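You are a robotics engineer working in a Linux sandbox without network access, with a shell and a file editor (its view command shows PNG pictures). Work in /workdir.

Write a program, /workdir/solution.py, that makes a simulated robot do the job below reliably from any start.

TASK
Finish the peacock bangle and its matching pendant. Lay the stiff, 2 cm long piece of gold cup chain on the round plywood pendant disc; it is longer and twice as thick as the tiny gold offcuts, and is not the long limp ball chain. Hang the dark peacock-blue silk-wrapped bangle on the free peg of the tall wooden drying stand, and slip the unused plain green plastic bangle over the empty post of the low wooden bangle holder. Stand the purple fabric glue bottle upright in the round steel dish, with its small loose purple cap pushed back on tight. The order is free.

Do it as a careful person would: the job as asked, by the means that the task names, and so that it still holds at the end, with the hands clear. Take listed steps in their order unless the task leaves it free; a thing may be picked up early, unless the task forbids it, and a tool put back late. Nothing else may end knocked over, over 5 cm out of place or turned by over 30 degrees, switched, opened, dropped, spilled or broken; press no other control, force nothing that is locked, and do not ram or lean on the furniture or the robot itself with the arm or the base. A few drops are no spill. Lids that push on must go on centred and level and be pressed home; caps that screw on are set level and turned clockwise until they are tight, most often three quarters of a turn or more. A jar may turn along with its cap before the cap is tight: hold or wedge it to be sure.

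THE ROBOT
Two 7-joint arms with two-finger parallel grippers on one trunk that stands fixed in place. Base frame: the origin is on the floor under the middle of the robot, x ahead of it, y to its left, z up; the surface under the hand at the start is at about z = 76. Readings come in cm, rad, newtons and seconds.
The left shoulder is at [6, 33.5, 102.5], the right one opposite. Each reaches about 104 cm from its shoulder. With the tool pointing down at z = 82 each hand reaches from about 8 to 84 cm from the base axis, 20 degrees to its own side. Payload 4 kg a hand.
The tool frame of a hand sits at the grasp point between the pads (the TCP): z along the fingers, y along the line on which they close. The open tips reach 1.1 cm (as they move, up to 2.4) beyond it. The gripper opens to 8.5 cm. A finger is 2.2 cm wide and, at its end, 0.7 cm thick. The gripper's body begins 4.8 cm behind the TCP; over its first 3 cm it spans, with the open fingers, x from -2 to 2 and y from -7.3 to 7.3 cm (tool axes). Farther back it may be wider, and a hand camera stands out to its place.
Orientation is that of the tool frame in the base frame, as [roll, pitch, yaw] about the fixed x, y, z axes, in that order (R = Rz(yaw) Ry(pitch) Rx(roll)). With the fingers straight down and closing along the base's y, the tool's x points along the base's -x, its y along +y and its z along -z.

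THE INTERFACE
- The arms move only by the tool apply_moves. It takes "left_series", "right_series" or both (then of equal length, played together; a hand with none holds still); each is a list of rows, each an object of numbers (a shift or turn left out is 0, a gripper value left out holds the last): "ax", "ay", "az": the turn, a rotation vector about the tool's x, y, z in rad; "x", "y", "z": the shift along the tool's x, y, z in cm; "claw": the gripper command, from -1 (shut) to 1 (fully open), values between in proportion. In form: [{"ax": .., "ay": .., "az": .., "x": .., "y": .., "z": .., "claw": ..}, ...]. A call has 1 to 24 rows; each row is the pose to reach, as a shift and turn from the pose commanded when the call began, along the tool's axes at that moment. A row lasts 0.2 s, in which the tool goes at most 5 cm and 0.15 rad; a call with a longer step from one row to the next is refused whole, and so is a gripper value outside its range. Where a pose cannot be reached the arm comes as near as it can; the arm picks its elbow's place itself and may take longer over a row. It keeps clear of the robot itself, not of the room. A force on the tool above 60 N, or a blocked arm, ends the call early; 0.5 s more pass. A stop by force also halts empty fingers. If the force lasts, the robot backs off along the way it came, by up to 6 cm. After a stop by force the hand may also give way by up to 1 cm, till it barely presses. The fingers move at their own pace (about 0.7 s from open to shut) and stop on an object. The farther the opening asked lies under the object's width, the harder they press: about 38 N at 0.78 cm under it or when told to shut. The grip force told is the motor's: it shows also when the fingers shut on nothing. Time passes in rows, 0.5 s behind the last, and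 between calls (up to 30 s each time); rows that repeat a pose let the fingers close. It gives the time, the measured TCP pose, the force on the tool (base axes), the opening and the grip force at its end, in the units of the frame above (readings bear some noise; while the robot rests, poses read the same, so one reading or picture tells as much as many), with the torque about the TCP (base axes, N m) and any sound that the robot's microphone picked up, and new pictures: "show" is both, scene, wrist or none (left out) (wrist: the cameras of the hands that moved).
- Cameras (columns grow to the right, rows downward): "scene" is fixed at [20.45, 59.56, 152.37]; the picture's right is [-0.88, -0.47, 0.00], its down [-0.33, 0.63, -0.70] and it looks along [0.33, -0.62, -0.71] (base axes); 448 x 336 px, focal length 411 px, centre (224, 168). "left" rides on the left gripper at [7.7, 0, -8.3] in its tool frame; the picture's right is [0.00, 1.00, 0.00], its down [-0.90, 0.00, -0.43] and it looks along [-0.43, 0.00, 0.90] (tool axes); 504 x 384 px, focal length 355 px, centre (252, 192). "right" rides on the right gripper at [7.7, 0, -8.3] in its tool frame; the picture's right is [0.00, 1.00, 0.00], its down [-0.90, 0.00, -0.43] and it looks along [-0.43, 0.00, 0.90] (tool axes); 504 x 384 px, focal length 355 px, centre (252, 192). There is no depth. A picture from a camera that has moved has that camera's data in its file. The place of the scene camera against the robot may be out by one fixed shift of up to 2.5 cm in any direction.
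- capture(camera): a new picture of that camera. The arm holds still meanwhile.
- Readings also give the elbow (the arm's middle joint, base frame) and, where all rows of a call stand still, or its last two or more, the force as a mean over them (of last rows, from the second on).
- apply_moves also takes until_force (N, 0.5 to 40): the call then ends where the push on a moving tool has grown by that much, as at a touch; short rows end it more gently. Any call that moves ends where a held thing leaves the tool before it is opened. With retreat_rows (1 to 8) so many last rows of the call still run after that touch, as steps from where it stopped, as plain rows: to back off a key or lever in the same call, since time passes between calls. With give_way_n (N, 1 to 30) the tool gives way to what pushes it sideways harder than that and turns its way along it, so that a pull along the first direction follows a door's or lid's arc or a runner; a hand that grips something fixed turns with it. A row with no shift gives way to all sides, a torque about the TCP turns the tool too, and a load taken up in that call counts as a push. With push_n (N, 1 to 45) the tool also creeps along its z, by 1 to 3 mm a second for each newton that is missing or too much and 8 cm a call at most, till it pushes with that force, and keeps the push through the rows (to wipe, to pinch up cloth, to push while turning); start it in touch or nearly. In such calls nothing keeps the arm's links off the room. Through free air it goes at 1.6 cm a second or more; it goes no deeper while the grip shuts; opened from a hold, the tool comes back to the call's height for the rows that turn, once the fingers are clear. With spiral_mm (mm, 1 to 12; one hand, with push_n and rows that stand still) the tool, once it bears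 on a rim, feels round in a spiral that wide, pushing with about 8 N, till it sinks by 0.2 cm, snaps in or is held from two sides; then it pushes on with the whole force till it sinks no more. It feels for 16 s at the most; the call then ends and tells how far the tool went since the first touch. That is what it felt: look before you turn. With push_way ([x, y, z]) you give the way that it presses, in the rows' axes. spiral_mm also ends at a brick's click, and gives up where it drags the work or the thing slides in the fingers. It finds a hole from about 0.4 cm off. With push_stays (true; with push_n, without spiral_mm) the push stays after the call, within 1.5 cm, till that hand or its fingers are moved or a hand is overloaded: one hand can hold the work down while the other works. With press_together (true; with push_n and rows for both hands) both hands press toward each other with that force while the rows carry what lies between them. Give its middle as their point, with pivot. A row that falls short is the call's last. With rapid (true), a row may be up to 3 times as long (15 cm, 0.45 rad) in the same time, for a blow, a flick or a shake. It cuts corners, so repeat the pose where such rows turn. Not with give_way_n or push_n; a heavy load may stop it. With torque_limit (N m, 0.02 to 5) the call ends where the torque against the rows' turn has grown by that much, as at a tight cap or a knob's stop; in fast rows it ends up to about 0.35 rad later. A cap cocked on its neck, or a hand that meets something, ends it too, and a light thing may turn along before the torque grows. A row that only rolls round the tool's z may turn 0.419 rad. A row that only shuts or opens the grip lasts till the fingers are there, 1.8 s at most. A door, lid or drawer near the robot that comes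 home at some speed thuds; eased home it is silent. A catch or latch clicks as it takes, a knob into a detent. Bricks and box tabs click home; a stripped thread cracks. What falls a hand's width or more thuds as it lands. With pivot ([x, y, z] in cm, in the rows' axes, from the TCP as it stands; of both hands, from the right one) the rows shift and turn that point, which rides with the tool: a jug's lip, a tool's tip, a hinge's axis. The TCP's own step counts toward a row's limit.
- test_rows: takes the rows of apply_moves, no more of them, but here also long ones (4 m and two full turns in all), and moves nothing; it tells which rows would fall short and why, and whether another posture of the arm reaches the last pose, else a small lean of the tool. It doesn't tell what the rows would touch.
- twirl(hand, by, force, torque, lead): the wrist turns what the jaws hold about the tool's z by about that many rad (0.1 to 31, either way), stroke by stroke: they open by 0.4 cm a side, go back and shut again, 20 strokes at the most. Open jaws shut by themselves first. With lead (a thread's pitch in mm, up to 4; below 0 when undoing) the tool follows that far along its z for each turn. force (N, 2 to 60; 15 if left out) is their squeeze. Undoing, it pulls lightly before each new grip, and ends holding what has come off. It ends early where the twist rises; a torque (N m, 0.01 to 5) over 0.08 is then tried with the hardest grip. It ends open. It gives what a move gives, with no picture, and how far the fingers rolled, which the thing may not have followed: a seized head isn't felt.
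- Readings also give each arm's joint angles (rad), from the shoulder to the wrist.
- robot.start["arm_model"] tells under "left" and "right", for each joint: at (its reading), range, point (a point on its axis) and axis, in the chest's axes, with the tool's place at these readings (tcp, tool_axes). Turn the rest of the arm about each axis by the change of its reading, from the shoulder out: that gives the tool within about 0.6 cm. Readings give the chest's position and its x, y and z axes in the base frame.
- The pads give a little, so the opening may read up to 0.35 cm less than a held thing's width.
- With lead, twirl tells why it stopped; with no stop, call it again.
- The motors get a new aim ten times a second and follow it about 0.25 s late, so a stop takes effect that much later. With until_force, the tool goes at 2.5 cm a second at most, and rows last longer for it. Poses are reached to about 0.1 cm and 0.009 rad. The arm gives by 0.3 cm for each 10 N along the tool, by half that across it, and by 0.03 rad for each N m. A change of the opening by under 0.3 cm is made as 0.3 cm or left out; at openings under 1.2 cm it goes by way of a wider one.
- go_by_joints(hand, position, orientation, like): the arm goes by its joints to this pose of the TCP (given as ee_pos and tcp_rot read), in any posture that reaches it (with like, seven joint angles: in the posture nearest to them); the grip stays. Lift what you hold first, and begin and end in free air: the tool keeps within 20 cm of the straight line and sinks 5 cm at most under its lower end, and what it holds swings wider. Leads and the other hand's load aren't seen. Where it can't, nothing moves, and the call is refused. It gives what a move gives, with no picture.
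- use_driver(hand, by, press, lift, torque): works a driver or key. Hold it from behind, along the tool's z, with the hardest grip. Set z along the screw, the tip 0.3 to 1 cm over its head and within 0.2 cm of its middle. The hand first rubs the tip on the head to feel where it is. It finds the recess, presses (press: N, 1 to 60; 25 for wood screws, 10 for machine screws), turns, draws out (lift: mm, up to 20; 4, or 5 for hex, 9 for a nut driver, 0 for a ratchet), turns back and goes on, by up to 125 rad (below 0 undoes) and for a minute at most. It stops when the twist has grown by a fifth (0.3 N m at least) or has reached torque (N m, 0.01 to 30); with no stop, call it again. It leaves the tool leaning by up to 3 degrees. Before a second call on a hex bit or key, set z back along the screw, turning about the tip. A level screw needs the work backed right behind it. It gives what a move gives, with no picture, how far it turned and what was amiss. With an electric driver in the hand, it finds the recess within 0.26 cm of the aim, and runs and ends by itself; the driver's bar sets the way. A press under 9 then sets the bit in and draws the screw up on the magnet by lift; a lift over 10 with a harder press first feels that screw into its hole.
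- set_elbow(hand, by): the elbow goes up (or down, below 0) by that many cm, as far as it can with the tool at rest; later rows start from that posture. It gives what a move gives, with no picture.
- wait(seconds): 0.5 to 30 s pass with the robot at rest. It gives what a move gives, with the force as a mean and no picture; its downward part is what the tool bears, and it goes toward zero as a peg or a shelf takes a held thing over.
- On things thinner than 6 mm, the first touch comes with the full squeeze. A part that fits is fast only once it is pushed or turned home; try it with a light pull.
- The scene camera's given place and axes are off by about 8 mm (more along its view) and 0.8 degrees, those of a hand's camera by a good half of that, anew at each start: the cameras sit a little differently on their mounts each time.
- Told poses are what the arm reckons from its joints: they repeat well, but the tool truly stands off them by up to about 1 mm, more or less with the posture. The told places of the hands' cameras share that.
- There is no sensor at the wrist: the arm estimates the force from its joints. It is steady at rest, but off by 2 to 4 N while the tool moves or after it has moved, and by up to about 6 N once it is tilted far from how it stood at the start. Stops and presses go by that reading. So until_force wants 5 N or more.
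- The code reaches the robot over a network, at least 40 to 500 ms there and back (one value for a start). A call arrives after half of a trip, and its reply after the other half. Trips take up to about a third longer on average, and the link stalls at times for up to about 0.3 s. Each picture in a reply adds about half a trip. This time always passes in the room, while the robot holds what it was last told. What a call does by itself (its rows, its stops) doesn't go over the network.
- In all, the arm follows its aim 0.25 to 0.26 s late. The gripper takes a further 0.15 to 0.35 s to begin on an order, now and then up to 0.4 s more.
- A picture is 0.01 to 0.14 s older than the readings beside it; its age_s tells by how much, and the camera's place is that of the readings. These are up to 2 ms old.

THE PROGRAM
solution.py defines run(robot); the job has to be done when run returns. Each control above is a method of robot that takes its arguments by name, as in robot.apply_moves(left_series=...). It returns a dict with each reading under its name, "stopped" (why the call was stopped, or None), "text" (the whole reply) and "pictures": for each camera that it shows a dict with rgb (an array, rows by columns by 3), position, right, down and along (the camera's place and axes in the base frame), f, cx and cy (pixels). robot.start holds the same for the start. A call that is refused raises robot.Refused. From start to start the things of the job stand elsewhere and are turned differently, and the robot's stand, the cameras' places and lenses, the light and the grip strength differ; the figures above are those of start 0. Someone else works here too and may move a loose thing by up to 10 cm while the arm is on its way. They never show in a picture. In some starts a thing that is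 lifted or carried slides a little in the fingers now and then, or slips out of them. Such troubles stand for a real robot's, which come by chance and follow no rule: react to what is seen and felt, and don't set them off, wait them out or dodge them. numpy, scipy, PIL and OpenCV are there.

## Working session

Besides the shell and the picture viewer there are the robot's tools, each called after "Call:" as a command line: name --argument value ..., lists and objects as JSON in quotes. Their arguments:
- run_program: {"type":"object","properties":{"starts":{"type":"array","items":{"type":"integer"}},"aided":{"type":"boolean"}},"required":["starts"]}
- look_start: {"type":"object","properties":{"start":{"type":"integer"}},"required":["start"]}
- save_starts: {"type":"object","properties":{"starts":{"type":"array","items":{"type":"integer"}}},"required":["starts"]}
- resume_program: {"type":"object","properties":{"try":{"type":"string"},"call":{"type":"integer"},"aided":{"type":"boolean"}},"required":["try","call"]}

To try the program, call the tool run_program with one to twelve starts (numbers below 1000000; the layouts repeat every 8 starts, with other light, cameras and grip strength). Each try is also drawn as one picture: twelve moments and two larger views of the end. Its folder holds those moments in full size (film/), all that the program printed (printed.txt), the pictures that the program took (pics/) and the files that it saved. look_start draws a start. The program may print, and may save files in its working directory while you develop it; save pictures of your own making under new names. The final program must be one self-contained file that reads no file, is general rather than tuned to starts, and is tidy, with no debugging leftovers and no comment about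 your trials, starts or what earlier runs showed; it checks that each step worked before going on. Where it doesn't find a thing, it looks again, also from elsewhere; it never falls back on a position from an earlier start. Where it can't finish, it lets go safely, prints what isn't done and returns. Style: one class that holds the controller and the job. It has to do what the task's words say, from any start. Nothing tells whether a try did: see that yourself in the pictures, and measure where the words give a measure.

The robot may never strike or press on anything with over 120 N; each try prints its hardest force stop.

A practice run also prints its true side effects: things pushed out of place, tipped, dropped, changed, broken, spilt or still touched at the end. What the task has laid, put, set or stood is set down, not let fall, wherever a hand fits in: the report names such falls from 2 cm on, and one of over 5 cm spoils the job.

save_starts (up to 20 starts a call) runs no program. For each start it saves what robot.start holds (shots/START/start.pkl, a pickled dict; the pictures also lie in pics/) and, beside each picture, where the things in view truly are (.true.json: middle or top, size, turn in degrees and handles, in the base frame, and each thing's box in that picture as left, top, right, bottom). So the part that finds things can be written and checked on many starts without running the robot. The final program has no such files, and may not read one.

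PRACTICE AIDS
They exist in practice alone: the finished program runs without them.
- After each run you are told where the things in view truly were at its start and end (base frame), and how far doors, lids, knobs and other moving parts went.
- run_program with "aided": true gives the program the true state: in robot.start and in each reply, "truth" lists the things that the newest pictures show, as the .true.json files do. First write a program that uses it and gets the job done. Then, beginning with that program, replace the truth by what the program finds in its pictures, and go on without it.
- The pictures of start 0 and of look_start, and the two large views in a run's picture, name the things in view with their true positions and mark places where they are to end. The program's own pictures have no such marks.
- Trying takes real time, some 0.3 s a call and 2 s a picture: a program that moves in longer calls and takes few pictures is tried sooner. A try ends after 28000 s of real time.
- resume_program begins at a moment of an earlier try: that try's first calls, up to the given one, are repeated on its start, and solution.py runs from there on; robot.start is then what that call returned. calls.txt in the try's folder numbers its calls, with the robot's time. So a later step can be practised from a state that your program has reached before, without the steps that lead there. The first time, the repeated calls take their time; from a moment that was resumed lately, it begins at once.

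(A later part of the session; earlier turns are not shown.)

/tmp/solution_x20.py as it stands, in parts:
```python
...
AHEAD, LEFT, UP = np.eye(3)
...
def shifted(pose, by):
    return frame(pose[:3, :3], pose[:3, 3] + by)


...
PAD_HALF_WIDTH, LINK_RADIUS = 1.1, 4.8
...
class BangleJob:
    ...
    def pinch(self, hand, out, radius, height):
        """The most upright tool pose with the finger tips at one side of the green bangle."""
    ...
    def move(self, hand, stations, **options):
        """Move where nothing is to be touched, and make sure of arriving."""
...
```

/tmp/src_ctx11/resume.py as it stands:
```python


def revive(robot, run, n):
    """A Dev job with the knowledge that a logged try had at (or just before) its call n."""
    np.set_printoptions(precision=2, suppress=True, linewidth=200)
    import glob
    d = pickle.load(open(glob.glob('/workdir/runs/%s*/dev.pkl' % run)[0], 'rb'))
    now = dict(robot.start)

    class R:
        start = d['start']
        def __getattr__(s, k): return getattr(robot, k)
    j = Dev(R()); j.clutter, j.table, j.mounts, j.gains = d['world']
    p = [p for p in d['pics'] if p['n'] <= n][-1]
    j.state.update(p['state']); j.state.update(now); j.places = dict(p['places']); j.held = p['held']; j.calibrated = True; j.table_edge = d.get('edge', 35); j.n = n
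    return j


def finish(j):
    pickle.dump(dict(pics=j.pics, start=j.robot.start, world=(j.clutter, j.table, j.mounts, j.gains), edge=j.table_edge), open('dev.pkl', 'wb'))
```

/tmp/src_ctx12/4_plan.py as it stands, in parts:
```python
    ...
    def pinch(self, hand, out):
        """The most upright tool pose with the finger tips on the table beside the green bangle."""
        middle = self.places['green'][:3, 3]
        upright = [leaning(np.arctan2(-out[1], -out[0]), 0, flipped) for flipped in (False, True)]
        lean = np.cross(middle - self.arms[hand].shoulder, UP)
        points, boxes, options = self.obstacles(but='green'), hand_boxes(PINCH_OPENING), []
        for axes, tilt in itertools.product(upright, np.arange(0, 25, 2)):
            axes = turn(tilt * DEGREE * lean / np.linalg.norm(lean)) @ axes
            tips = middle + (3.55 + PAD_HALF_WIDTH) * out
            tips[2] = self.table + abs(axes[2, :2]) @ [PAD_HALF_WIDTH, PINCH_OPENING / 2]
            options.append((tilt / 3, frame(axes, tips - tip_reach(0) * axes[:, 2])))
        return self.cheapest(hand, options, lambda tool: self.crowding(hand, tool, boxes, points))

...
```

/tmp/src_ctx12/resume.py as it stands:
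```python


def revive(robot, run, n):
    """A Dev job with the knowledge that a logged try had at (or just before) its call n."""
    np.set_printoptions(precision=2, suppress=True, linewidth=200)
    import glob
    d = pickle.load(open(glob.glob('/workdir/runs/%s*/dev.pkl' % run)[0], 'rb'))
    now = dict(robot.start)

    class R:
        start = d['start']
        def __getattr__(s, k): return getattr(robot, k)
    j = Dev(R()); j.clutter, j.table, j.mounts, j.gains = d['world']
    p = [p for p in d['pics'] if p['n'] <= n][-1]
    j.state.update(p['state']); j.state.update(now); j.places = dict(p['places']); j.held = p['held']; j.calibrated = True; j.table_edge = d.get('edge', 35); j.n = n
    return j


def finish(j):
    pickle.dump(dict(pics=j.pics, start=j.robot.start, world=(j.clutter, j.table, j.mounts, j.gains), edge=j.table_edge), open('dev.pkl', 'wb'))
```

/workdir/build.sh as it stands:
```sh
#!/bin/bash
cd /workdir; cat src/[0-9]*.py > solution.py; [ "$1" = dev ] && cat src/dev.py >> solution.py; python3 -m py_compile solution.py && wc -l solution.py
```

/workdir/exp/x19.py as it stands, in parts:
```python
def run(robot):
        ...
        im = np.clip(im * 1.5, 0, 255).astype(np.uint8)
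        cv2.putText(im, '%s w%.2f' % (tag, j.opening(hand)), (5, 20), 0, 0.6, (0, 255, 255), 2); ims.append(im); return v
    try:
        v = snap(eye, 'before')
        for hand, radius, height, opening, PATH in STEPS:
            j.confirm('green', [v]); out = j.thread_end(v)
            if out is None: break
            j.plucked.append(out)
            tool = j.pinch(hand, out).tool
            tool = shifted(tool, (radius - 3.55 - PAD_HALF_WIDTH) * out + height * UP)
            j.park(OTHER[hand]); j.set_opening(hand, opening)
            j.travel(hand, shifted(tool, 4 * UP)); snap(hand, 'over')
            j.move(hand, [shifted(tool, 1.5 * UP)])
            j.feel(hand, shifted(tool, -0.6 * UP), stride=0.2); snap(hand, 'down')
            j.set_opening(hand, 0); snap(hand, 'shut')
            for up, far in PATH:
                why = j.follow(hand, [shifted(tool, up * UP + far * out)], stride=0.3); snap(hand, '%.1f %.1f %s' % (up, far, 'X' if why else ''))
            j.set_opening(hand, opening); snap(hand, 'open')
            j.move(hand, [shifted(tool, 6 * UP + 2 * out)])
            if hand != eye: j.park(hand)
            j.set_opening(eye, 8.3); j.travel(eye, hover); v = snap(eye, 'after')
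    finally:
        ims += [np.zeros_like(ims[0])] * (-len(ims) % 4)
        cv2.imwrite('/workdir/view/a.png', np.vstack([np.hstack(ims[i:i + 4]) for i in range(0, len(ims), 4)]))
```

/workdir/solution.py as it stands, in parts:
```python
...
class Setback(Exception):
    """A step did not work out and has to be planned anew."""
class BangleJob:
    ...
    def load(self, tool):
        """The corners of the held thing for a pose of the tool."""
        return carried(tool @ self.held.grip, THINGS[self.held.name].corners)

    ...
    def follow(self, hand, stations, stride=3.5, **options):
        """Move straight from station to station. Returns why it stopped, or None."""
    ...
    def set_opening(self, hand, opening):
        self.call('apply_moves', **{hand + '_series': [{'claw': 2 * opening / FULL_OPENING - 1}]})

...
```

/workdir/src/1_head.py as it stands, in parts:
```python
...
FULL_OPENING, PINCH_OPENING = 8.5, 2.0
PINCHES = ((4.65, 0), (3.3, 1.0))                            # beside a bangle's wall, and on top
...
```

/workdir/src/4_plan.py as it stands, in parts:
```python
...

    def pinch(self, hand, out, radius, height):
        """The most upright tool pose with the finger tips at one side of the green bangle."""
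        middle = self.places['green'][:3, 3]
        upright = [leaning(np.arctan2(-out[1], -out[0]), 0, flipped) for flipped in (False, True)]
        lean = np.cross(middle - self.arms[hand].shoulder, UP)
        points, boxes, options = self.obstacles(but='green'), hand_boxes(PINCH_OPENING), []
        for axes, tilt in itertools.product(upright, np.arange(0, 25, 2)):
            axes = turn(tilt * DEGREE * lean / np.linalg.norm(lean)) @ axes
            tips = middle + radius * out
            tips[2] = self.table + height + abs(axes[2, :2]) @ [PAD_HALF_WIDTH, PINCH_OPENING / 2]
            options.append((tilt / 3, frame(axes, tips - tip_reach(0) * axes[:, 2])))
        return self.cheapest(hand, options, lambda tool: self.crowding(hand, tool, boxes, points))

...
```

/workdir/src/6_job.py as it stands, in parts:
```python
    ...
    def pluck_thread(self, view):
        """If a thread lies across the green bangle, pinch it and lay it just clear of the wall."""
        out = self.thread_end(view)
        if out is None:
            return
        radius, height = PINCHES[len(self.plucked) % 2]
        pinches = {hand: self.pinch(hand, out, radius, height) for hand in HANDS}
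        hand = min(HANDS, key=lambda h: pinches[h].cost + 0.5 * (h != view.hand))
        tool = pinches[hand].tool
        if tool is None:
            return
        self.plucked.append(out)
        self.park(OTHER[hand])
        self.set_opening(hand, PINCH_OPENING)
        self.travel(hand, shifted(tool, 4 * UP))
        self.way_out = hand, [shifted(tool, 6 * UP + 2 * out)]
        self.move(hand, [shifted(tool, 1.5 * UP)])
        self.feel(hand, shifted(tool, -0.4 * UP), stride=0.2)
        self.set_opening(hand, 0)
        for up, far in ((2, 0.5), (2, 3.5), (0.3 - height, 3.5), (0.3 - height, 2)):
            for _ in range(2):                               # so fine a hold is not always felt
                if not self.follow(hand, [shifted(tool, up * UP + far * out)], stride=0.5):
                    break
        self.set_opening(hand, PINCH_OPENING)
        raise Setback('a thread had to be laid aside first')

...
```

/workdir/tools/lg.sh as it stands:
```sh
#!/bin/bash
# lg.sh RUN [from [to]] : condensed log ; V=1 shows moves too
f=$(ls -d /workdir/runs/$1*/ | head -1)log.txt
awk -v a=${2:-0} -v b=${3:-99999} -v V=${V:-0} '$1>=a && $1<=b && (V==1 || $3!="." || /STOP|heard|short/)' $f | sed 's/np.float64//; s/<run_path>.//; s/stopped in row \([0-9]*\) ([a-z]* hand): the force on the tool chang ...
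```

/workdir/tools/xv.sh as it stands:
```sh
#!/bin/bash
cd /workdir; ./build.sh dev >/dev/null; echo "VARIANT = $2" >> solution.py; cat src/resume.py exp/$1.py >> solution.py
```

```bash
cd /workdir; cp $(ls view/s1*.png | tail -1) view/a.png; V=1 W=170 tools/lg.sh 077_start117 2>/dev/null | head -90; ls runs/077_start117
```

```text
 0 466 PLAN green ('right', (0.9))
 0 466 == pick green
 1 471 . r 1 [73.33 1.12 85.67] hd-15 t35 w8.36 g0.1 F [0 -3 -1] q [0.6 1. -0. 1. 0.7 0.8 -1.3] e125 
 3 472 . r 4 [73.52 0.97 85.66] hd-15 t35 w8.36 g0.1 F [0 -2 -2] q [0.6 1. -0. 1. 0.7 0.8 -1.3] e125 
 4 472 FIT green [78.78 -0.36 76.73] ax [0. 0. 1.] d [0.08 0.04 0.] 0deg m0.92 v1.00 c0.00
 4 472 == pluck_thread 
 5 474 . r 1 [73.51 0.96 85.63] hd-15 t35 w2.04 g0.0 F [0 0 -1] q [0.6 1. -0. 1. 0.7 0.8 -1.3] e125 
 7 479 . r 17 [75.72 -2.92 85.52] hd25 t10 w2.04 g0.1 F [-1 0 -1] q [0.3 1.2 -0.5 0.4 0.5 1.4 0.2] e117 
 8 480 . r 3 [75.99 -2.84 83.74] hd23 t10 w2.04 g0.1 F [1 0 0] q [0.3 1.3 -0.5 0.4 0.5 1.3 0.2] e116 
 9 481 . r 3 [75.95 -2.82 81.32] hd25 t10 w2.04 g0.0 F [0 -1 -1] q [0.3 1.3 -0.5 0.4 0.5 1.3 0.2] e115 
 10 484 . r 12 {'until_force': 5} [76.06 -2.73 79.55] hd25 t10 w2.04 g0.2 F [-1 -1 3] q [0.3 1.3 -0.5 0.5 0.5 1.2 0.2] e114 
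 11 486 . r 1 [76.05 -2.67 79.5] hd25 t10 w0.00 g28.5 F [0 0 2] q [0.3 1.3 -0.5 0.5 0.5 1.2 0.2] e114 
 12 487 . r 7 [75.82 -3.04 80.59] hd25 t10 w0.00 g30.5 F [-2 -1 -1] q [0.3 1.3 -0.5 0.5 0.5 1.2 0.2] e116 STOP stopped in row 3 (right hand): the held thing left the tool
 13 488 . r 5 [75.6 -3.15 81.73] hd25 t10 w0.00 g30.0 F [1 -1 -3] q [0.3 1.2 -0.5 0.5 0.5 1.3 0.2] e116 
 14 491 . r 8 [73.51 -5.23 81.77] hd23 t10 w0.00 g30.3 F [0 -2 0] q [0.2 1.2 -0.5 0.7 0.5 1.1 0.2] e120 
 15 493 . r 8 [73.4 -5.21 79.11] hd25 t10 w0.00 g31.3 F [0 -2 0] q [0.2 1.2 -0.5 0.8 0.5 1.1 0.2] e119 
 16 495 . r 6 [74.57 -4.23 79.01] hd25 t10 w0.00 g30.0 F [-1 -3 0] q [0.3 1.2 -0.5 0.7 0.5 1.2 0.2] e117 
 17 496 . r 1 [74.6 -4.13 79.] hd25 t10 w2.00 g0.0 F [-1 -2 0] q [0.3 1.2 -0.5 0.7 0.5 1.2 0.2] e117 
 17 496 SETBACK green a thread had to be laid aside first
 19 500 . r 7 [74.53 -4.21 85.75] hd25 t10 w2.00 g0.0 F [-1 -2 -1] q [0.3 1.2 -0.5 0.6 0.5 1.3 0.2] e120 
 19 500 PLAN green ('right', (3.4))
 19 500 == pick green
 20 505 . r 1 [74.54 -4.22 85.76] hd24 t10 w8.32 g0.1 F [0 0 0] q [0.3 1.2 -0.5 0.6 0.5 1.3 0.2] e120 
 22 508 . r 12 [73.63 -1.78 85.83] hd15 t35 w8.32 g0.1 F [1 -2 0] q [0.4 0.9 -0.1 1.3 0.6 0.4 -0.7] e130 
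 23 508 FIT green [79.35 -0.85 76.73] ax [0. 0. 1.] d [0.57 -0.49 0.] 0deg m0.91 v1.00 c0.00
 23 508 == pluck_thread 
 24 510 . r 1 [73.63 -1.78 85.8] hd15 t35 w1.96 g0.1 F [1 -2 0] q [0.4 0.9 -0.1 1.3 0.6 0.4 -0.7] e130 
 26 514 . r 12 [74.08 0.36 85.61] hd21 t10 w1.96 g0.2 F [0 -2 0] q [0.4 1.2 -0.2 0.4 0.3 1.3 -0.9] e118 
 27 515 . r 3 [74.58 0.51 82.85] hd25 t10 w1.96 g0.1 F [0 0 0] q [0.4 1.2 -0.3 0.4 0.3 1.3 -0.9] e116 
 28 516 . r 3 [74.53 0.54 80.24] hd23 t10 w1.96 g0.1 F [0 -1 0] q [0.4 1.3 -0.2 0.5 0.3 1.2 -0.9] e115 
 29 519 . r 12 {'until_force': 5} [74.62 0.52 78.69] hd23 t10 w1.96 g0.4 F [-1 -2 1] q [0.4 1.3 -0.2 0.5 0.3 1.2 -0.9] e114 STOP r12 touch
 30 521 . r 1 [74.62 0.53 78.68] hd23 t10 w0.00 g30.9 F [-1 -1 0] q [0.4 1.3 -0.2 0.5 0.3 1.2 -0.9] e114 
 31 523 . r 7 [74.16 0.75 80.76] hd23 t10 w0.00 g31.0 F [0 -3 -1] q [0.4 1.2 -0.2 0.5 0.3 1.2 -0.9] e116 
 32 525 . r 9 [71.24 1.64 80.82] hd25 t10 w0.00 g31.4 F [0 -1 -2] q [0.4 1.2 -0.2 0.7 0.3 1.1 -0.9] e120 
 33 527 . r 6 [71.3 1.73 78.99] hd23 t10 w0.00 g30.6 F [-1 -1 0] q [0.4 1.2 -0.2 0.7 0.3 1.1 -0.9] e119 
 34 529 . r 5 [72.67 1.17 79.16] hd24 t10 w0.00 g30.5 F [0 -1 1] q [0.4 1.2 -0.2 0.6 0.2 1.1 -0.9] e117 
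 35 530 . r 1 [72.67 1.17 79.17] hd26 t10 w2.00 g0.1 F [-2 -2 0] q [0.4 1.2 -0.2 0.6 0.2 1.1 -0.9] e118 
 35 530 SETBACK green a thread had to be laid aside first
 37 534 . r 6 [72.72 1.21 84.75] hd23 t10 w2.00 g0.0 F [-1 0 -2] q [0.4 1.2 -0.2 0.5 0.2 1.3 -0.9] e119 
 37 534 PLAN green ('right', (3.6))
 37 534 == pick green
 38 539 . r 1 [72.71 1.2 84.72] hd23 t10 w8.32 g0.0 F [-1 0 -2] q [0.4 1.2 -0.2 0.5 0.2 1.3 -0.9] e119 
 40 541 . r 8 [74.14 0.56 85.68] hd-15 t35 w8.32 g0.1 F [0 -1 -1] q [0.7 1. 0.1 1. 0.6 0.8 -1.2] e125 
 41 541 FIT green [79.31 -0.87 76.73] ax [0. 0. 1.] d [-0.03 -0.02 0.] 0deg m0.92 v1.00 c0.00
 41 541 == pluck_thread 
 42 543 . r 1 [74.14 0.55 85.67] hd-15 t35 w2.00 g0.1 F [-1 -1 -1] q [0.7 1. 0.1 1. 0.6 0.8 -1.2] e125 
 44 546 . r 8 [75.49 -0.09 85.63] hd23 t12 w2.00 g0.0 F [1 -1 0] q [0.4 1.2 -0.2 0.4 0.2 1.3 -0.8] e118 
 45 547 . r 3 [75.71 0.01 83.82] hd24 t12 w2.00 g0.2 F [-1 -2 0] q [0.4 1.2 -0.2 0.5 0.2 1.3 -0.8] e117 
 46 548 . r 3 [75.79 0.03 81.28] hd25 t12 w2.00 g0.0 F [0 0 0] q [0.4 1.2 -0.2 0.5 0.2 1.2 -0.8] e116 
 47 552 . r 12 {'until_force': 5} [75.77 0.09 79.64] hd25 t12 w2.00 g0.1 F [-1 -1 2] q [0.4 1.3 -0.2 0.5 0.2 1.2 -0.8] e115 
 48 553 . r 1 [75.72 0.05 79.48] hd24 t12 w0.00 g30.7 F [0 -2 2] q [0.4 1.3 -0.2 0.5 0.2 1.2 -0.8] e115 
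 49 555 . r 7 [75.24 0.22 81.82] hd25 t12 w0.00 g30.4 F [0 -1 -2] q [0.4 1.2 -0.2 0.5 0.2 1.2 -0.9] e117 
 50 557 . r 8 [72.45 1.17 81.76] hd22 t12 w0.00 g30.4 F [0 -1 0] q [0.4 1.1 -0.2 0.7 0.3 1.1 -0.9] e120 
 51 560 . r 8 [72.47 1.22 79.12] hd24 t12 w0.00 g30.3 F [0 -1 0] q [0.4 1.2 -0.2 0.7 0.3 1.1 -0.9] e119 
 52 561 . r 5 [73.82 0.76 79.05] hd25 t12 w0.00 g30.5 F [-1 -1 0] q [0.4 1.2 -0.2 0.6 0.3 1.1 -0.9] e118 
 53 562 . r 1 [73.83 0.76 79.07] hd24 t12 w2.00 g0.1 F [-1 -1 0] q [0.4 1.2 -0.2 0.6 0.3 1.1 -0.9] e118 
 53 562 SETBACK green a thread had to be laid aside first
 55 566 . r 7 [73.81 0.65 85.81] hd25 t12 w2.00 g0.1 F [-1 -2 0] q [0.4 1.1 -0.2 0.6 0.2 1.2 -0.9] e120 
 55 566 PLAN green ('right', (3.6))
 55 566 == pick green
 56 571 . r 1 [73.81 0.64 85.8] hd25 t12 w8.32 g0.1 F [-1 -2 0] q [0.4 1.1 -0.2 0.6 0.2 1.2 -0.9] e120 
 58 574 . r 8 [74.18 0.46 85.86] hd-15 t35 w8.32 g0.1 F [-1 -2 -1] q [0.7 1. 0.1 1. 0.6 0.8 -1.2] e125 
 59 574 FIT green [79.52 -0.41 76.73] ax [0. 0. 1.] d [0.21 0.46 0.] 0deg m0.93 v1.00 c0.00
 59 574 == pluck_thread 
 60 575 . r 4 [76.54 0.4 82.29] hd-15 t35 w8.32 g0.0 F [-1 -2 -1] q [0.7 1.1 0.1 0.9 0.6 0.8 -1.2] e122 
 61 578 . r 12 {'until_force': 10} [79.35 -0.35 78.31] hd-15 t35 w8.27 g0.0 F [0 -1 0] q [0.6 1.2 0.1 0.8 0.6 0.8 -1.2] e118 
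 62 578 FIT green [79.53 -0.44 76.73] ax [0. 0. 1.] d [0.01 -0.03 0.] 0deg m0.85 v0.97 c0.01
 63 580 . r 3 [79.28 -0.44 78.34] hd-15 t35 w8.32 g0.1 F [-1 -2 -1] q [0.6 1.2 0.1 0.8 0.6 0.8 -1.2] e118 
 64 582 . r 1 [79.28 -0.44 78.36] hd-15 t35 w6.80 g37.6 F [-1 -2 -1] q [0.6 1.2 0.1 0.8 0.6 0.8 -1.2] e118 
 64 582 == lift 
 65 584 . r 5 [79.3 -0.38 81.39] hd-14 t35 w6.80 g38.4 F [0 -1 -2] q [0.6 1.2 0.1 0.8 0.5 0.8 -1.2] e119 
 66 584 FIT green slid [79.52 -0.43 79.5] ax [-0. -0.01 1.] d [-0.16 0. 0.2] 0deg m0.85 v0.98 c0.03
 66 584 FIT green turned [79.54 -0.43 79.63] ax [-0.02 -0. 1.] d [-0.08 -0. 0.11] 1deg m0.85 v0.96 c0.03
 67 588 . r 14 {'until_force': 5} [79.35 -0.39 78.37] hd-15 t35 w6.80 g37.3 F [0 -2 0] q [0.6 1.2 0.1 0.8 0.5 0.8 -1.2] e118 STOP r14 touch
 67 588 == release 
 68 589 . r 1 [79.35 -0.4 78.36] hd-15 t35 w8.27 g0.1 F [0 -2 0] q [0.6 1.2 0.1 0.8 0.5 0.8 -1.2] e118 
 69 591 . r 7 [74.32 0.89 85.68] hd-15 t35 w8.27 g0.1 F [0 -2 -1] q [0.7 1. 0.1 1. 0.5 0.8 -1.2] e125 
 69 591 SETBACK green a thread hangs on it
 70 592 == look_round 
 71 593 . r 1 [74.34 0.89 85.7] hd-15 t35 w8.27 g0.0 F [1 -2 -2] q [0.7 1. 0.1 1. 0.5 0.8 -1.2] e125 
 73 597 . r 11 [66.46 3.08 104.53] hd-15 t40 w8.27 g0.1 F [1 -2 -1] q [0.8 0.7 0.1 1.1 0.6 1.1 -1.2] e134 
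 76 602 . r 22 [72.77 -12.2 104.56] hd60 t40 w8.27 g0.0 F [-1 2 -1] q [-0.3 0.8 -0.9 1.1 0.1 0.9 0.8] e132 
 77 604 set_elbow r 0 [72.76 -12.17 104.53] hd60 t40 w8.27 g0.0 F [0 0 0] q [-0.1 0.7 -0.4 1.1 -0.4 0.9 1.1] e135 
 80 608 . r 11 [67.8 -7.2 104.54] hd30 t40 w8.27 g0.0 F [0 -1 -1] q [0.3 0.5 -0. 1.5 -0.2 0.5 0.3] e140 
 81 608 FIT peacock [80.07 19.5 76.59] ax [0. 0. 1.] d [-0.2 0.11 0.] 0deg m0.75 v0.95 c0.02
 81 608 FIT stand [56.07 -20.04 84.74] ax [1. -0. 0.] d [0. 0. 0.] 0deg m0.00 v0.00 c0.00
 81 608 FIT holder [56.68 36.21 80.54] ax [1. 0. 0.] d [-0.46 0.28 0.] 0deg m0.83 v0.10 c0.02
 81 608 FIT dish [93. -8.42 78.04] ax [0. 0. 1.] d [-0.17 -0.19 0.] 0deg m0.91 v0.56 c0.08
 81 608 FIT disc [50.21 22.27 76.14] ax [0. 0. 1.] d [0. 0. 0.] 0deg m0.00 v0.00 c0.00
 81 608 FIT chain [76.45 30.09 76.17] ax [0.98 0.22 0.] d [-0.1 0.26 0.] 0deg m0.49 v0.41 c0.00
calls.txt
film
film.png
fits
log.txt
pics
printed.txt
solution.py
```

View /workdir/view/a.png

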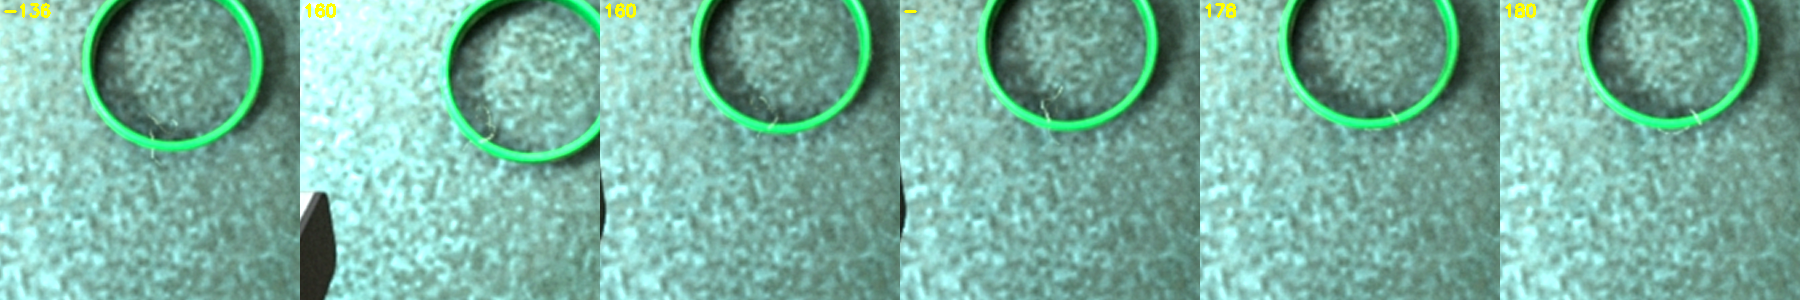

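```bash
cd /workdir; ls -lt exp | head -8; for r in runs/07[2-7]*; do echo $r; grep -h "^VARIANT" $r/solution.py; done; ls runs | tail -12; grep -h "^VARIANT" runs/06*/solution.py | tail -20
```

```text
total 139928
-rw-r--r-- 1 agent agent     1432 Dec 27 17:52 x20.py
-rw-r--r-- 1 agent agent     2209 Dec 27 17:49 x19.py
-rw-r--r-- 1 agent agent      616 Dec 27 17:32 cal_071_start117.pkl
-rw-r--r-- 1 agent agent    90142 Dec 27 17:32 _sol.py
-rw-r--r-- 1 agent agent     1172 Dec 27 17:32 mk117.py
-rw-r--r-- 1 agent agent     2547 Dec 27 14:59 x18.py
-rw-r--r-- 1 agent agent     1326 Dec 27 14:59 q13.py
runs/072_start117
VARIANT = ('071_start117','069_start93',322,(78.7,-0.4),[('left',3.3,1.15,2.5)])
runs/073_start117
VARIANT = ('071_start117','069_start93',322,(78.7,-0.4),[('left',3.3,1.15,2.5,[(0.4,0),(0.9,0),(1.5,0),(2.2,0),(2.2,2),(0.6,3)])])
runs/074_start117
VARIANT = ('071_start117','069_start93',322,(78.7,-0.4),[144])
runs/075_start117
VARIANT = ('071_start117','069_start93',322,(78.7,-0.4),[144])
runs/076_start117
VARIANT = ('071_start117','069_start93',322,(78.7,-0.4),[144])
runs/077_start117
VARIANT = ('071_start117','069_start93',322,(78.7,-0.4),[144])
071_start112
071_start113
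071_start114
071_start115
071_start116
071_start117
072_start117
073_start117
074_start117
075_start117
076_start117
077_start117
VARIANT = ('060_start72',251,249,[(0,),(10,),(20,),(30,),(39,),(49,),'w',(30,),(10,),(0,0,2),(0,0,3)])
VARIANT = ('060_start72',251,249,['w',(8,0.1,0.05),(16,0.3,0.05),(24,0.6,0),(32,1.0,-0.1),(39,1.6,-0.1),(39,2.4,-0.1),(49,2.4),'w',(20,2,2),(0,1,3)])
VARIANT = ('060_start72',251,249,160,0.15,4.5,0)
VARIANT = ('060_start72',246,249,141,0.15,2.5,0)
VARIANT = ('060_start72',246,249,158,0.15,5.5,0)
VARIANT = {78:143,79:171,80:143,81:171,82:143,83:171,84:143,85:143}
VARIANT = {78:143,79:171,80:143,81:171,82:143,83:171,84:143,85:143}
VARIANT = {78:143,79:171,80:143,81:171,82:143,83:171,84:143,85:143}
VARIANT = {78:143,79:171,80:143,81:171,82:143,83:171,84:143,85:143}
VARIANT = {78:143,79:171,80:143,81:171,82:143,83:171,84:143,85:143}
VARIANT = {78:143,79:171,80:143,81:171,82:143,83:171,84:143,85:143}
VARIANT = {78:143,79:171,80:143,81:171,82:143,83:171,84:143,85:143}
VARIANT = {78:143,79:171,80:143,81:171,82:143,83:171,84:143,85:143}
VARIANT = {s:143 for s in range(100)}
VARIANT = {s:143 for s in range(100)}
VARIANT = {s:143 for s in range(100)}
VARIANT = {s:143 for s in range(100)}
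VARIANT = {s:143 for s in range(100)}
VARIANT = {s:143 for s in range(100)}
```

```bash
cd /workdir; python3 - <<'E'
s=open('exp/x19.py').read()
s=s.replace("""            tool = j.pinch(hand, out).tool
            tool = shifted(tool, (radius - 3.55 - PAD_HALF_WIDTH) * out + height * UP)
""","""            tool = j.pinch(hand, out, radius, height).tool
""").replace("j.move(hand, [shifted(tool, 6 * UP + 2 * out)])","j.move(hand, [shifted(j.tool(hand), 6 * UP)])").replace("stride=0.3); snap","stride=0.6); snap").replace("-0.6 * UP","-0.4 * UP")
open('exp/x21.py','w').write(s)
E
tools/xv.sh x21 "('071_start117','069_start93',322,(78.7,-0.4),[('right',1.5,0,2.0,[(2,-0.5),(2,-2.6),(0.3,-2.6),(0.3,-1.8)])])"
```

```text
(no output)
```

Call:
resume_program --try "071_start117" --call 255

```text
start 117: the program ran to its end; ended at 495 s after 26 calls; force stops 0; side effects: none; picture: runs/078_start117/film.png
truly, at the start (base frame, cm): gold cup chain middle [76.3, 29.7, 76.2], turned 6.0 degrees; plywood pendant disc middle [50.1, 22.2, 76.1], turned -3.0 degrees; peacock silk bangle middle [80.1, 19.2, 76.6], turned -90.0 degrees; drying peg top [55.0, -25.5, 92.7], turned -90.0 degrees; plastic bangle middle [78.6, -0.4, 76.6], turned -90.0 degrees; front bangle post top [52.4, 36.0, 77.4], turned -90.0 degrees; fabric glue bottle middle [73.2, 5.3, 77.9], turned 94.0 degrees; steel dish middle [93.2, -8.5, 77.6], turned -83.0 degrees; beaded silk bangle middle [53.2, -14.5, 89.7], turned -90.0 degrees; beaded silk bangle middle [55.6, -14.5, 89.7], turned -90.0 degrees; beaded silk bangle middle [58.0, -14.5, 89.7], turned -90.0 degrees; plastic bangle middle [61.5, 36.1, 82.9], turned -18.0 degrees; plastic bangle middle [61.7, 35.9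, 81.7], turned -36.0 degrees; plastic bangle middle [61.6, 36.1, 80.5], turned -54.0 degrees; plastic bangle middle [61.4, 35.8, 79.3], turned -72.0 degrees; bangle holder middle [57.0, 36.0, 80.6], turned -90.0 degrees
truly, at the end (base frame, cm): gold cup chain middle [76.3, 29.7, 76.2], turned 6.0 degrees; plywood pendant disc middle [50.1, 22.2, 76.1], turned -3.0 degrees; peacock silk bangle middle [80.1, 19.2, 76.6], turned -90.0 degrees; drying peg top [55.0, -25.5, 92.7], turned -90.0 degrees; plastic bangle middle [78.3, -0.5, 76.6], turned -89.0 degrees; front bangle post top [52.4, 36.0, 77.4], turned -90.0 degrees; fabric glue bottle middle [93.2, -8.5, 84.0], turned -180.0 degrees; steel dish middle [93.2, -8.5, 77.6], turned -83.0 degrees; thread wisp middle [79.0, -0.5, 76.0]; thread scrap middle [82.8, 0.9, 76.0]; silk thread spool middle [85.3, 3.0, 77.4], turned 166.0 degrees; silver thread end middle [84.2, 10.3, 76.0]; gold ball chain middle [77.3, 15.1, 76.1]; tweezers middle [73.5, -14.4, 76.4], turned -2.0 degrees; teal thread end middle [88.7, 1.3, 76.1]; silk thread spool middle [89.0, 5.1, 77.4], turned 165.0 degrees
truly, parts that move: tweezer leg turns from 0 (shut) to 5 (open) degrees: -0 at the start, -0 to -0 on the way, -0 at the end
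```

View /workdir/view/a.png

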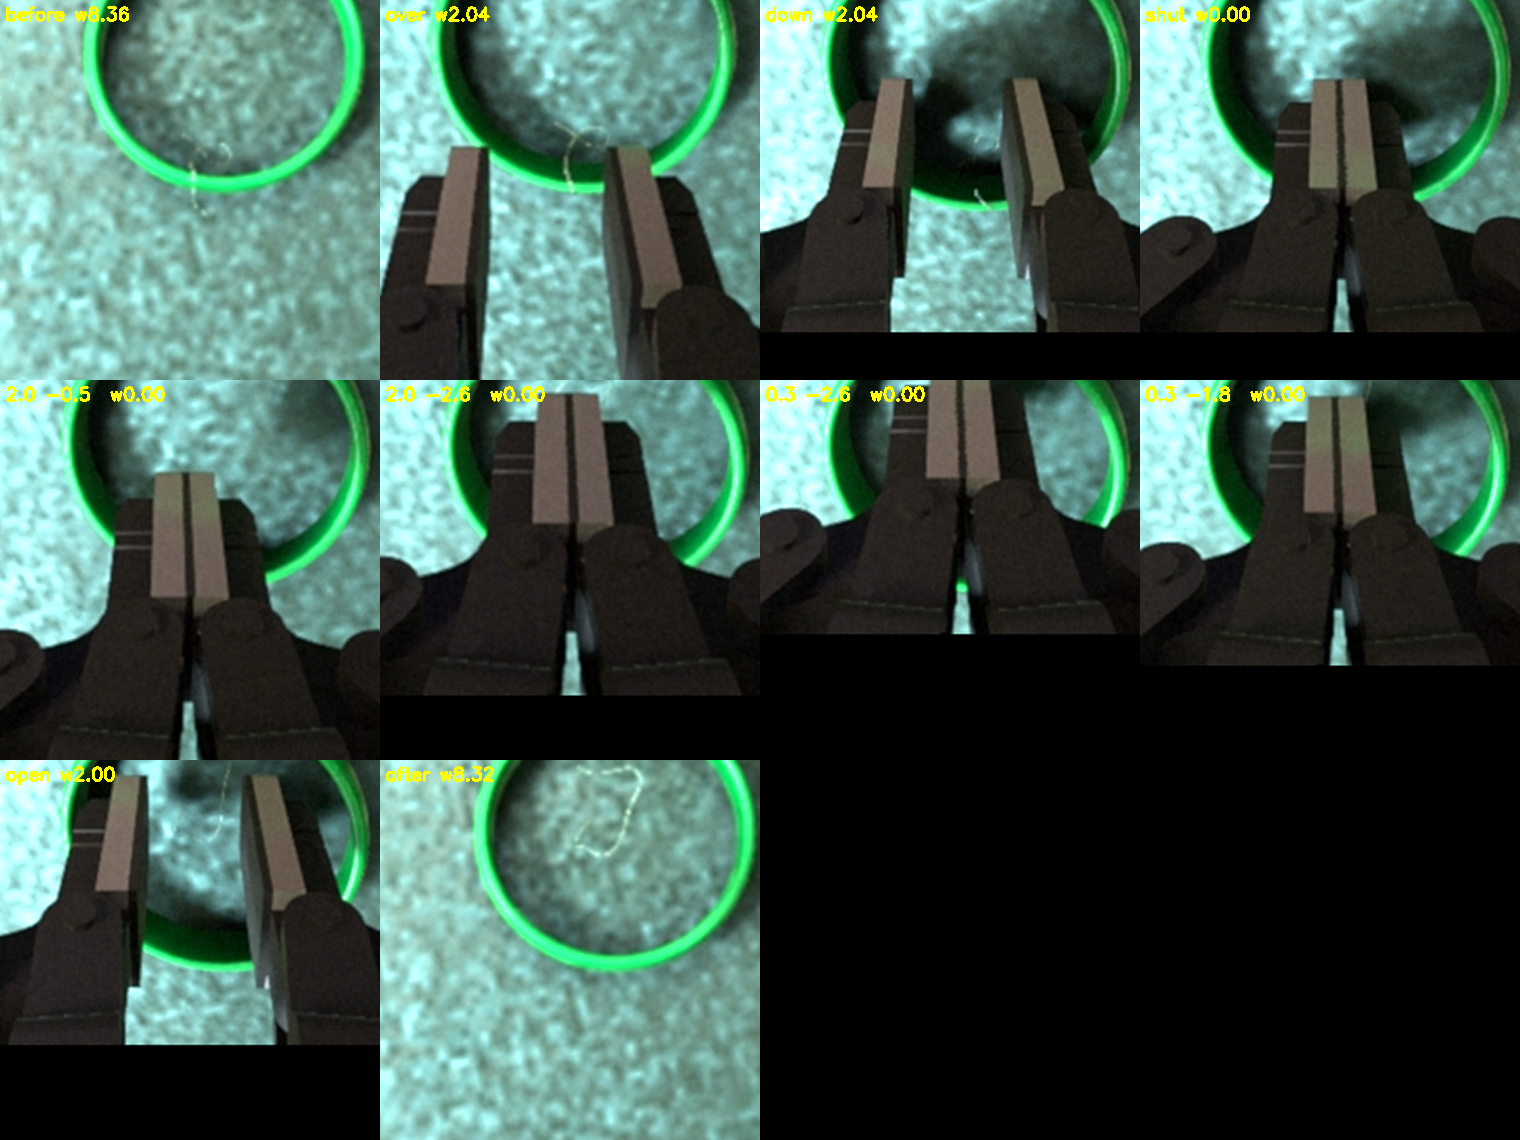

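```bash
cd /workdir; python3 - <<'E'
import re
p='src/1_head.py'; s=open(p).read()
old=[l for l in s.split('\n') if l.startswith('PINCHES')][0]
new="PINCHES = ((4.65, 3.5), (1.5, -2.6))".ljust(61)+"# radius and pull, outside and inside"
s=s.replace(old,new); open(p,'w').write(s)
p='src/4_plan.py'; s=open(p).read()
s=s.replace('def pinch(self, hand, out, radius, height):','def pinch(self, hand, out, radius):')
s=s.replace('"""The most upright tool pose with the finger tips at one side of the green bangle."""','"""The most upright tool pose with the finger tips on the table by the green bangle."""')
s=s.replace("self.table + height + abs(axes","self.table + abs(axes")
open(p,'w').write(s)
p='src/6_job.py'; s=open(p).read()
s=s.replace("radius, height = PINCHES[","radius, pull = PINCHES[").replace("self.pinch(hand, out, radius, height)","self.pinch(hand, out, radius)")
s=s.replace("[shifted(tool, 6 * UP + 2 * out)]","[shifted(tool, 6 * UP + 0.57 * pull * out)]")
old=s[s.index("        for up, far in ((2, 0.5)"):s.index("        self.set_opening(hand, PINCH_OPENING)\n        raise Setback('a thread had")]
new="""        self.follow(hand, [shifted(tool, up * UP + share * pull * out) for up, share
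                           in ((2, 0.15), (2, 1), (0.3, 1), (0.3, 0.57))], stride=0.7)
"""
s=s.replace(old,new).replace("pinch it and lay it just clear of the wall.","pinch an end and lay it clear of the wall.")
open(p,'w').write(s)
E
./build.sh; diff /tmp/solution_071.py solution.py; awk 'length>100' src/[0-9]*.py
grep -n "capture" runs/071_start117/calls.txt | sed -n 1,200p | awk -F: '$1>225 && $1<400' | cut -c1-100 | head -40
python3 - <<'E'
import json,glob
seen=set()
for f in sorted(glob.glob('/workdir/shots/*/pics/*.true.json')+glob.glob('/workdir/shots/*/*.true.json'))[:200]:
    d=json.load(open(f)); d=d if isinstance(d,list) else d.get('things',d)
    try:
        w=[t for t in d if 'wisp' in t['name']]
        g=[t for t in d if t['name']=='plastic bangle']
        if w: print(f, w[0].get('middle'), g[0].get('middle'))
    except Exception as e: print(e); break
E
rm -f view/s1*.png; tools/xv.sh x20 "('071_start117','069_start93',322,(78.7,-0.4),[144])"
```

```text
1724 solution.py
310a311
> PINCHES = ((4.65, 3.5), (1.5, -2.6))                         # radius and pull, outside and inside
1046,1047c1047,1048
<     def pinch(self, hand, out):
<         """The most upright tool pose with the finger tips on the table beside the green bangle."""
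---
>     def pinch(self, hand, out, radius):
>         """The most upright tool pose with the finger tips on the table by the green bangle."""
1054c1055
<             tips = middle + (3.55 + PAD_HALF_WIDTH) * out
---
>             tips = middle + radius * out
1456c1457
<         """If a thread lies across the green bangle, pinch its end and lay it just clear of it."""
---
>         """If a thread lies across the green bangle, pinch an end and lay it clear of the wall."""
1460c1461,1462
<         pinches = {hand: self.pinch(hand, out) for hand in HANDS}
---
>         radius, pull = PINCHES[len(self.plucked) % 2]
>         pinches = {hand: self.pinch(hand, out, radius) for hand in HANDS}
1469c1471
<         self.way_out = hand, [shifted(tool, 6 * UP + 2 * out)]
---
>         self.way_out = hand, [shifted(tool, 6 * UP + 0.57 * pull * out)]
1473,1474c1475,1476
<         self.move(hand, [shifted(tool, up * UP + far * out) for up, far
<                          in ((2, 0.5), (2, 3.5), (0.3, 3.5), (0.3, 2))], stride=0.7)
---
>         self.follow(hand, [shifted(tool, up * UP + share * pull * out) for up, share
>                            in ((2, 0.15), (2, 1), (0.3, 1), (0.3, 0.57))], stride=0.7)
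232:232 410.1 s capture
256:256 466.6 s capture
280:280 521.4 s capture
304:304 577.4 s capture
328:328 633.3 s capture
352:352 688.7 s capture
376:376 744.2 s capture
379:379 749.1 s capture
383:383 754.2 s capture
391:391 767.2 s capture
395:395 775.2 s capture
398:398 778.8 s capture
```

Call:
resume_program --try "071_start117" --call 255

```text
start 117: the program ran to its end; ended at 720 s after 135 calls; force stops 0; side effects: none; picture: runs/079_start117/film.png
truly, at the start (base frame, cm): gold cup chain middle [76.3, 29.7, 76.2], turned 6.0 degrees; plywood pendant disc middle [50.1, 22.2, 76.1], turned -3.0 degrees; peacock silk bangle middle [80.1, 19.2, 76.6], turned -90.0 degrees; drying peg top [55.0, -25.5, 92.7], turned -90.0 degrees; plastic bangle middle [78.6, -0.4, 76.6], turned -90.0 degrees; front bangle post top [52.4, 36.0, 77.4], turned -90.0 degrees; fabric glue bottle middle [73.2, 5.3, 77.9], turned 94.0 degrees; steel dish middle [93.2, -8.5, 77.6], turned -83.0 degrees; beaded silk bangle middle [53.2, -14.5, 89.7], turned -90.0 degrees; beaded silk bangle middle [55.6, -14.5, 89.7], turned -90.0 degrees; beaded silk bangle middle [58.0, -14.5, 89.7], turned -90.0 degrees; plastic bangle middle [61.5, 36.1, 82.9], turned -18.0 degrees; plastic bangle middle [61.7, 35.9, 81.7], turned -36.0 degrees; plastic bangle middle [61.6, 36.1, 80.5], turned -54.0 degrees; plastic bangle middle [61.4, 35.8, 79.3], turned -72.0 degrees; bangle holder middle [57.0, 36.0, 80.6], turned -90.0 degrees
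truly, at the end (base frame, cm): gold cup chain middle [76.3, 29.7, 76.2], turned 6.0 degrees; plywood pendant disc middle [50.1, 22.2, 76.1], turned -3.0 degrees; peacock silk bangle middle [80.1, 19.2, 76.6], turned -90.0 degrees; drying peg top [55.0, -25.5, 92.7], turned -90.0 degrees; plastic bangle middle [77.0, -0.7, 76.6], turned -91.0 degrees; front bangle post top [52.4, 36.0, 77.4], turned -90.0 degrees; fabric glue bottle middle [93.2, -8.5, 84.0], turned -180.0 degrees; steel dish middle [93.2, -8.5, 77.6], turned -83.0 degrees; silk thread spool middle [85.3, 3.0, 77.4], turned 166.0 degrees; gold ball chain middle [77.3, 15.1, 76.1]; pearl bead chain middle [72.9, 17.4, 76.1]; tweezers middle [73.5, -14.4, 76.4], turned -2.0 degrees; tweezer leg middle [72.3, -14.9, 76.4], turned to -0.0 degrees (shut 0.0, open 5.0); silk thread spool middle [89.0, 5.1, 77.4], turned 165.0 degrees; beaded silk bangle middle [58.0, -14.5, 89.7], turned -90.0 degrees; beaded silk bangle middle [55.6, -14.5, 89.7], turned -90.0 degrees
truly, parts that move: tweezer leg turns from 0 (shut) to 5 (open) degrees: -0 at the start, -0 to -0 on the way, -0 at the end; kitchen scale tare button slides from 0 (shut) to 2 (open) mm: -0 at the start, -0 to -0 on the way, -0 at the end
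green: a thread had to be laid aside first
green: a thread had to be laid aside first
green: a thread had to be laid aside first
green: the green bangle has moved
green: a thread hangs on it
green: a thread hangs on it
green: a thread had to be laid aside first
```

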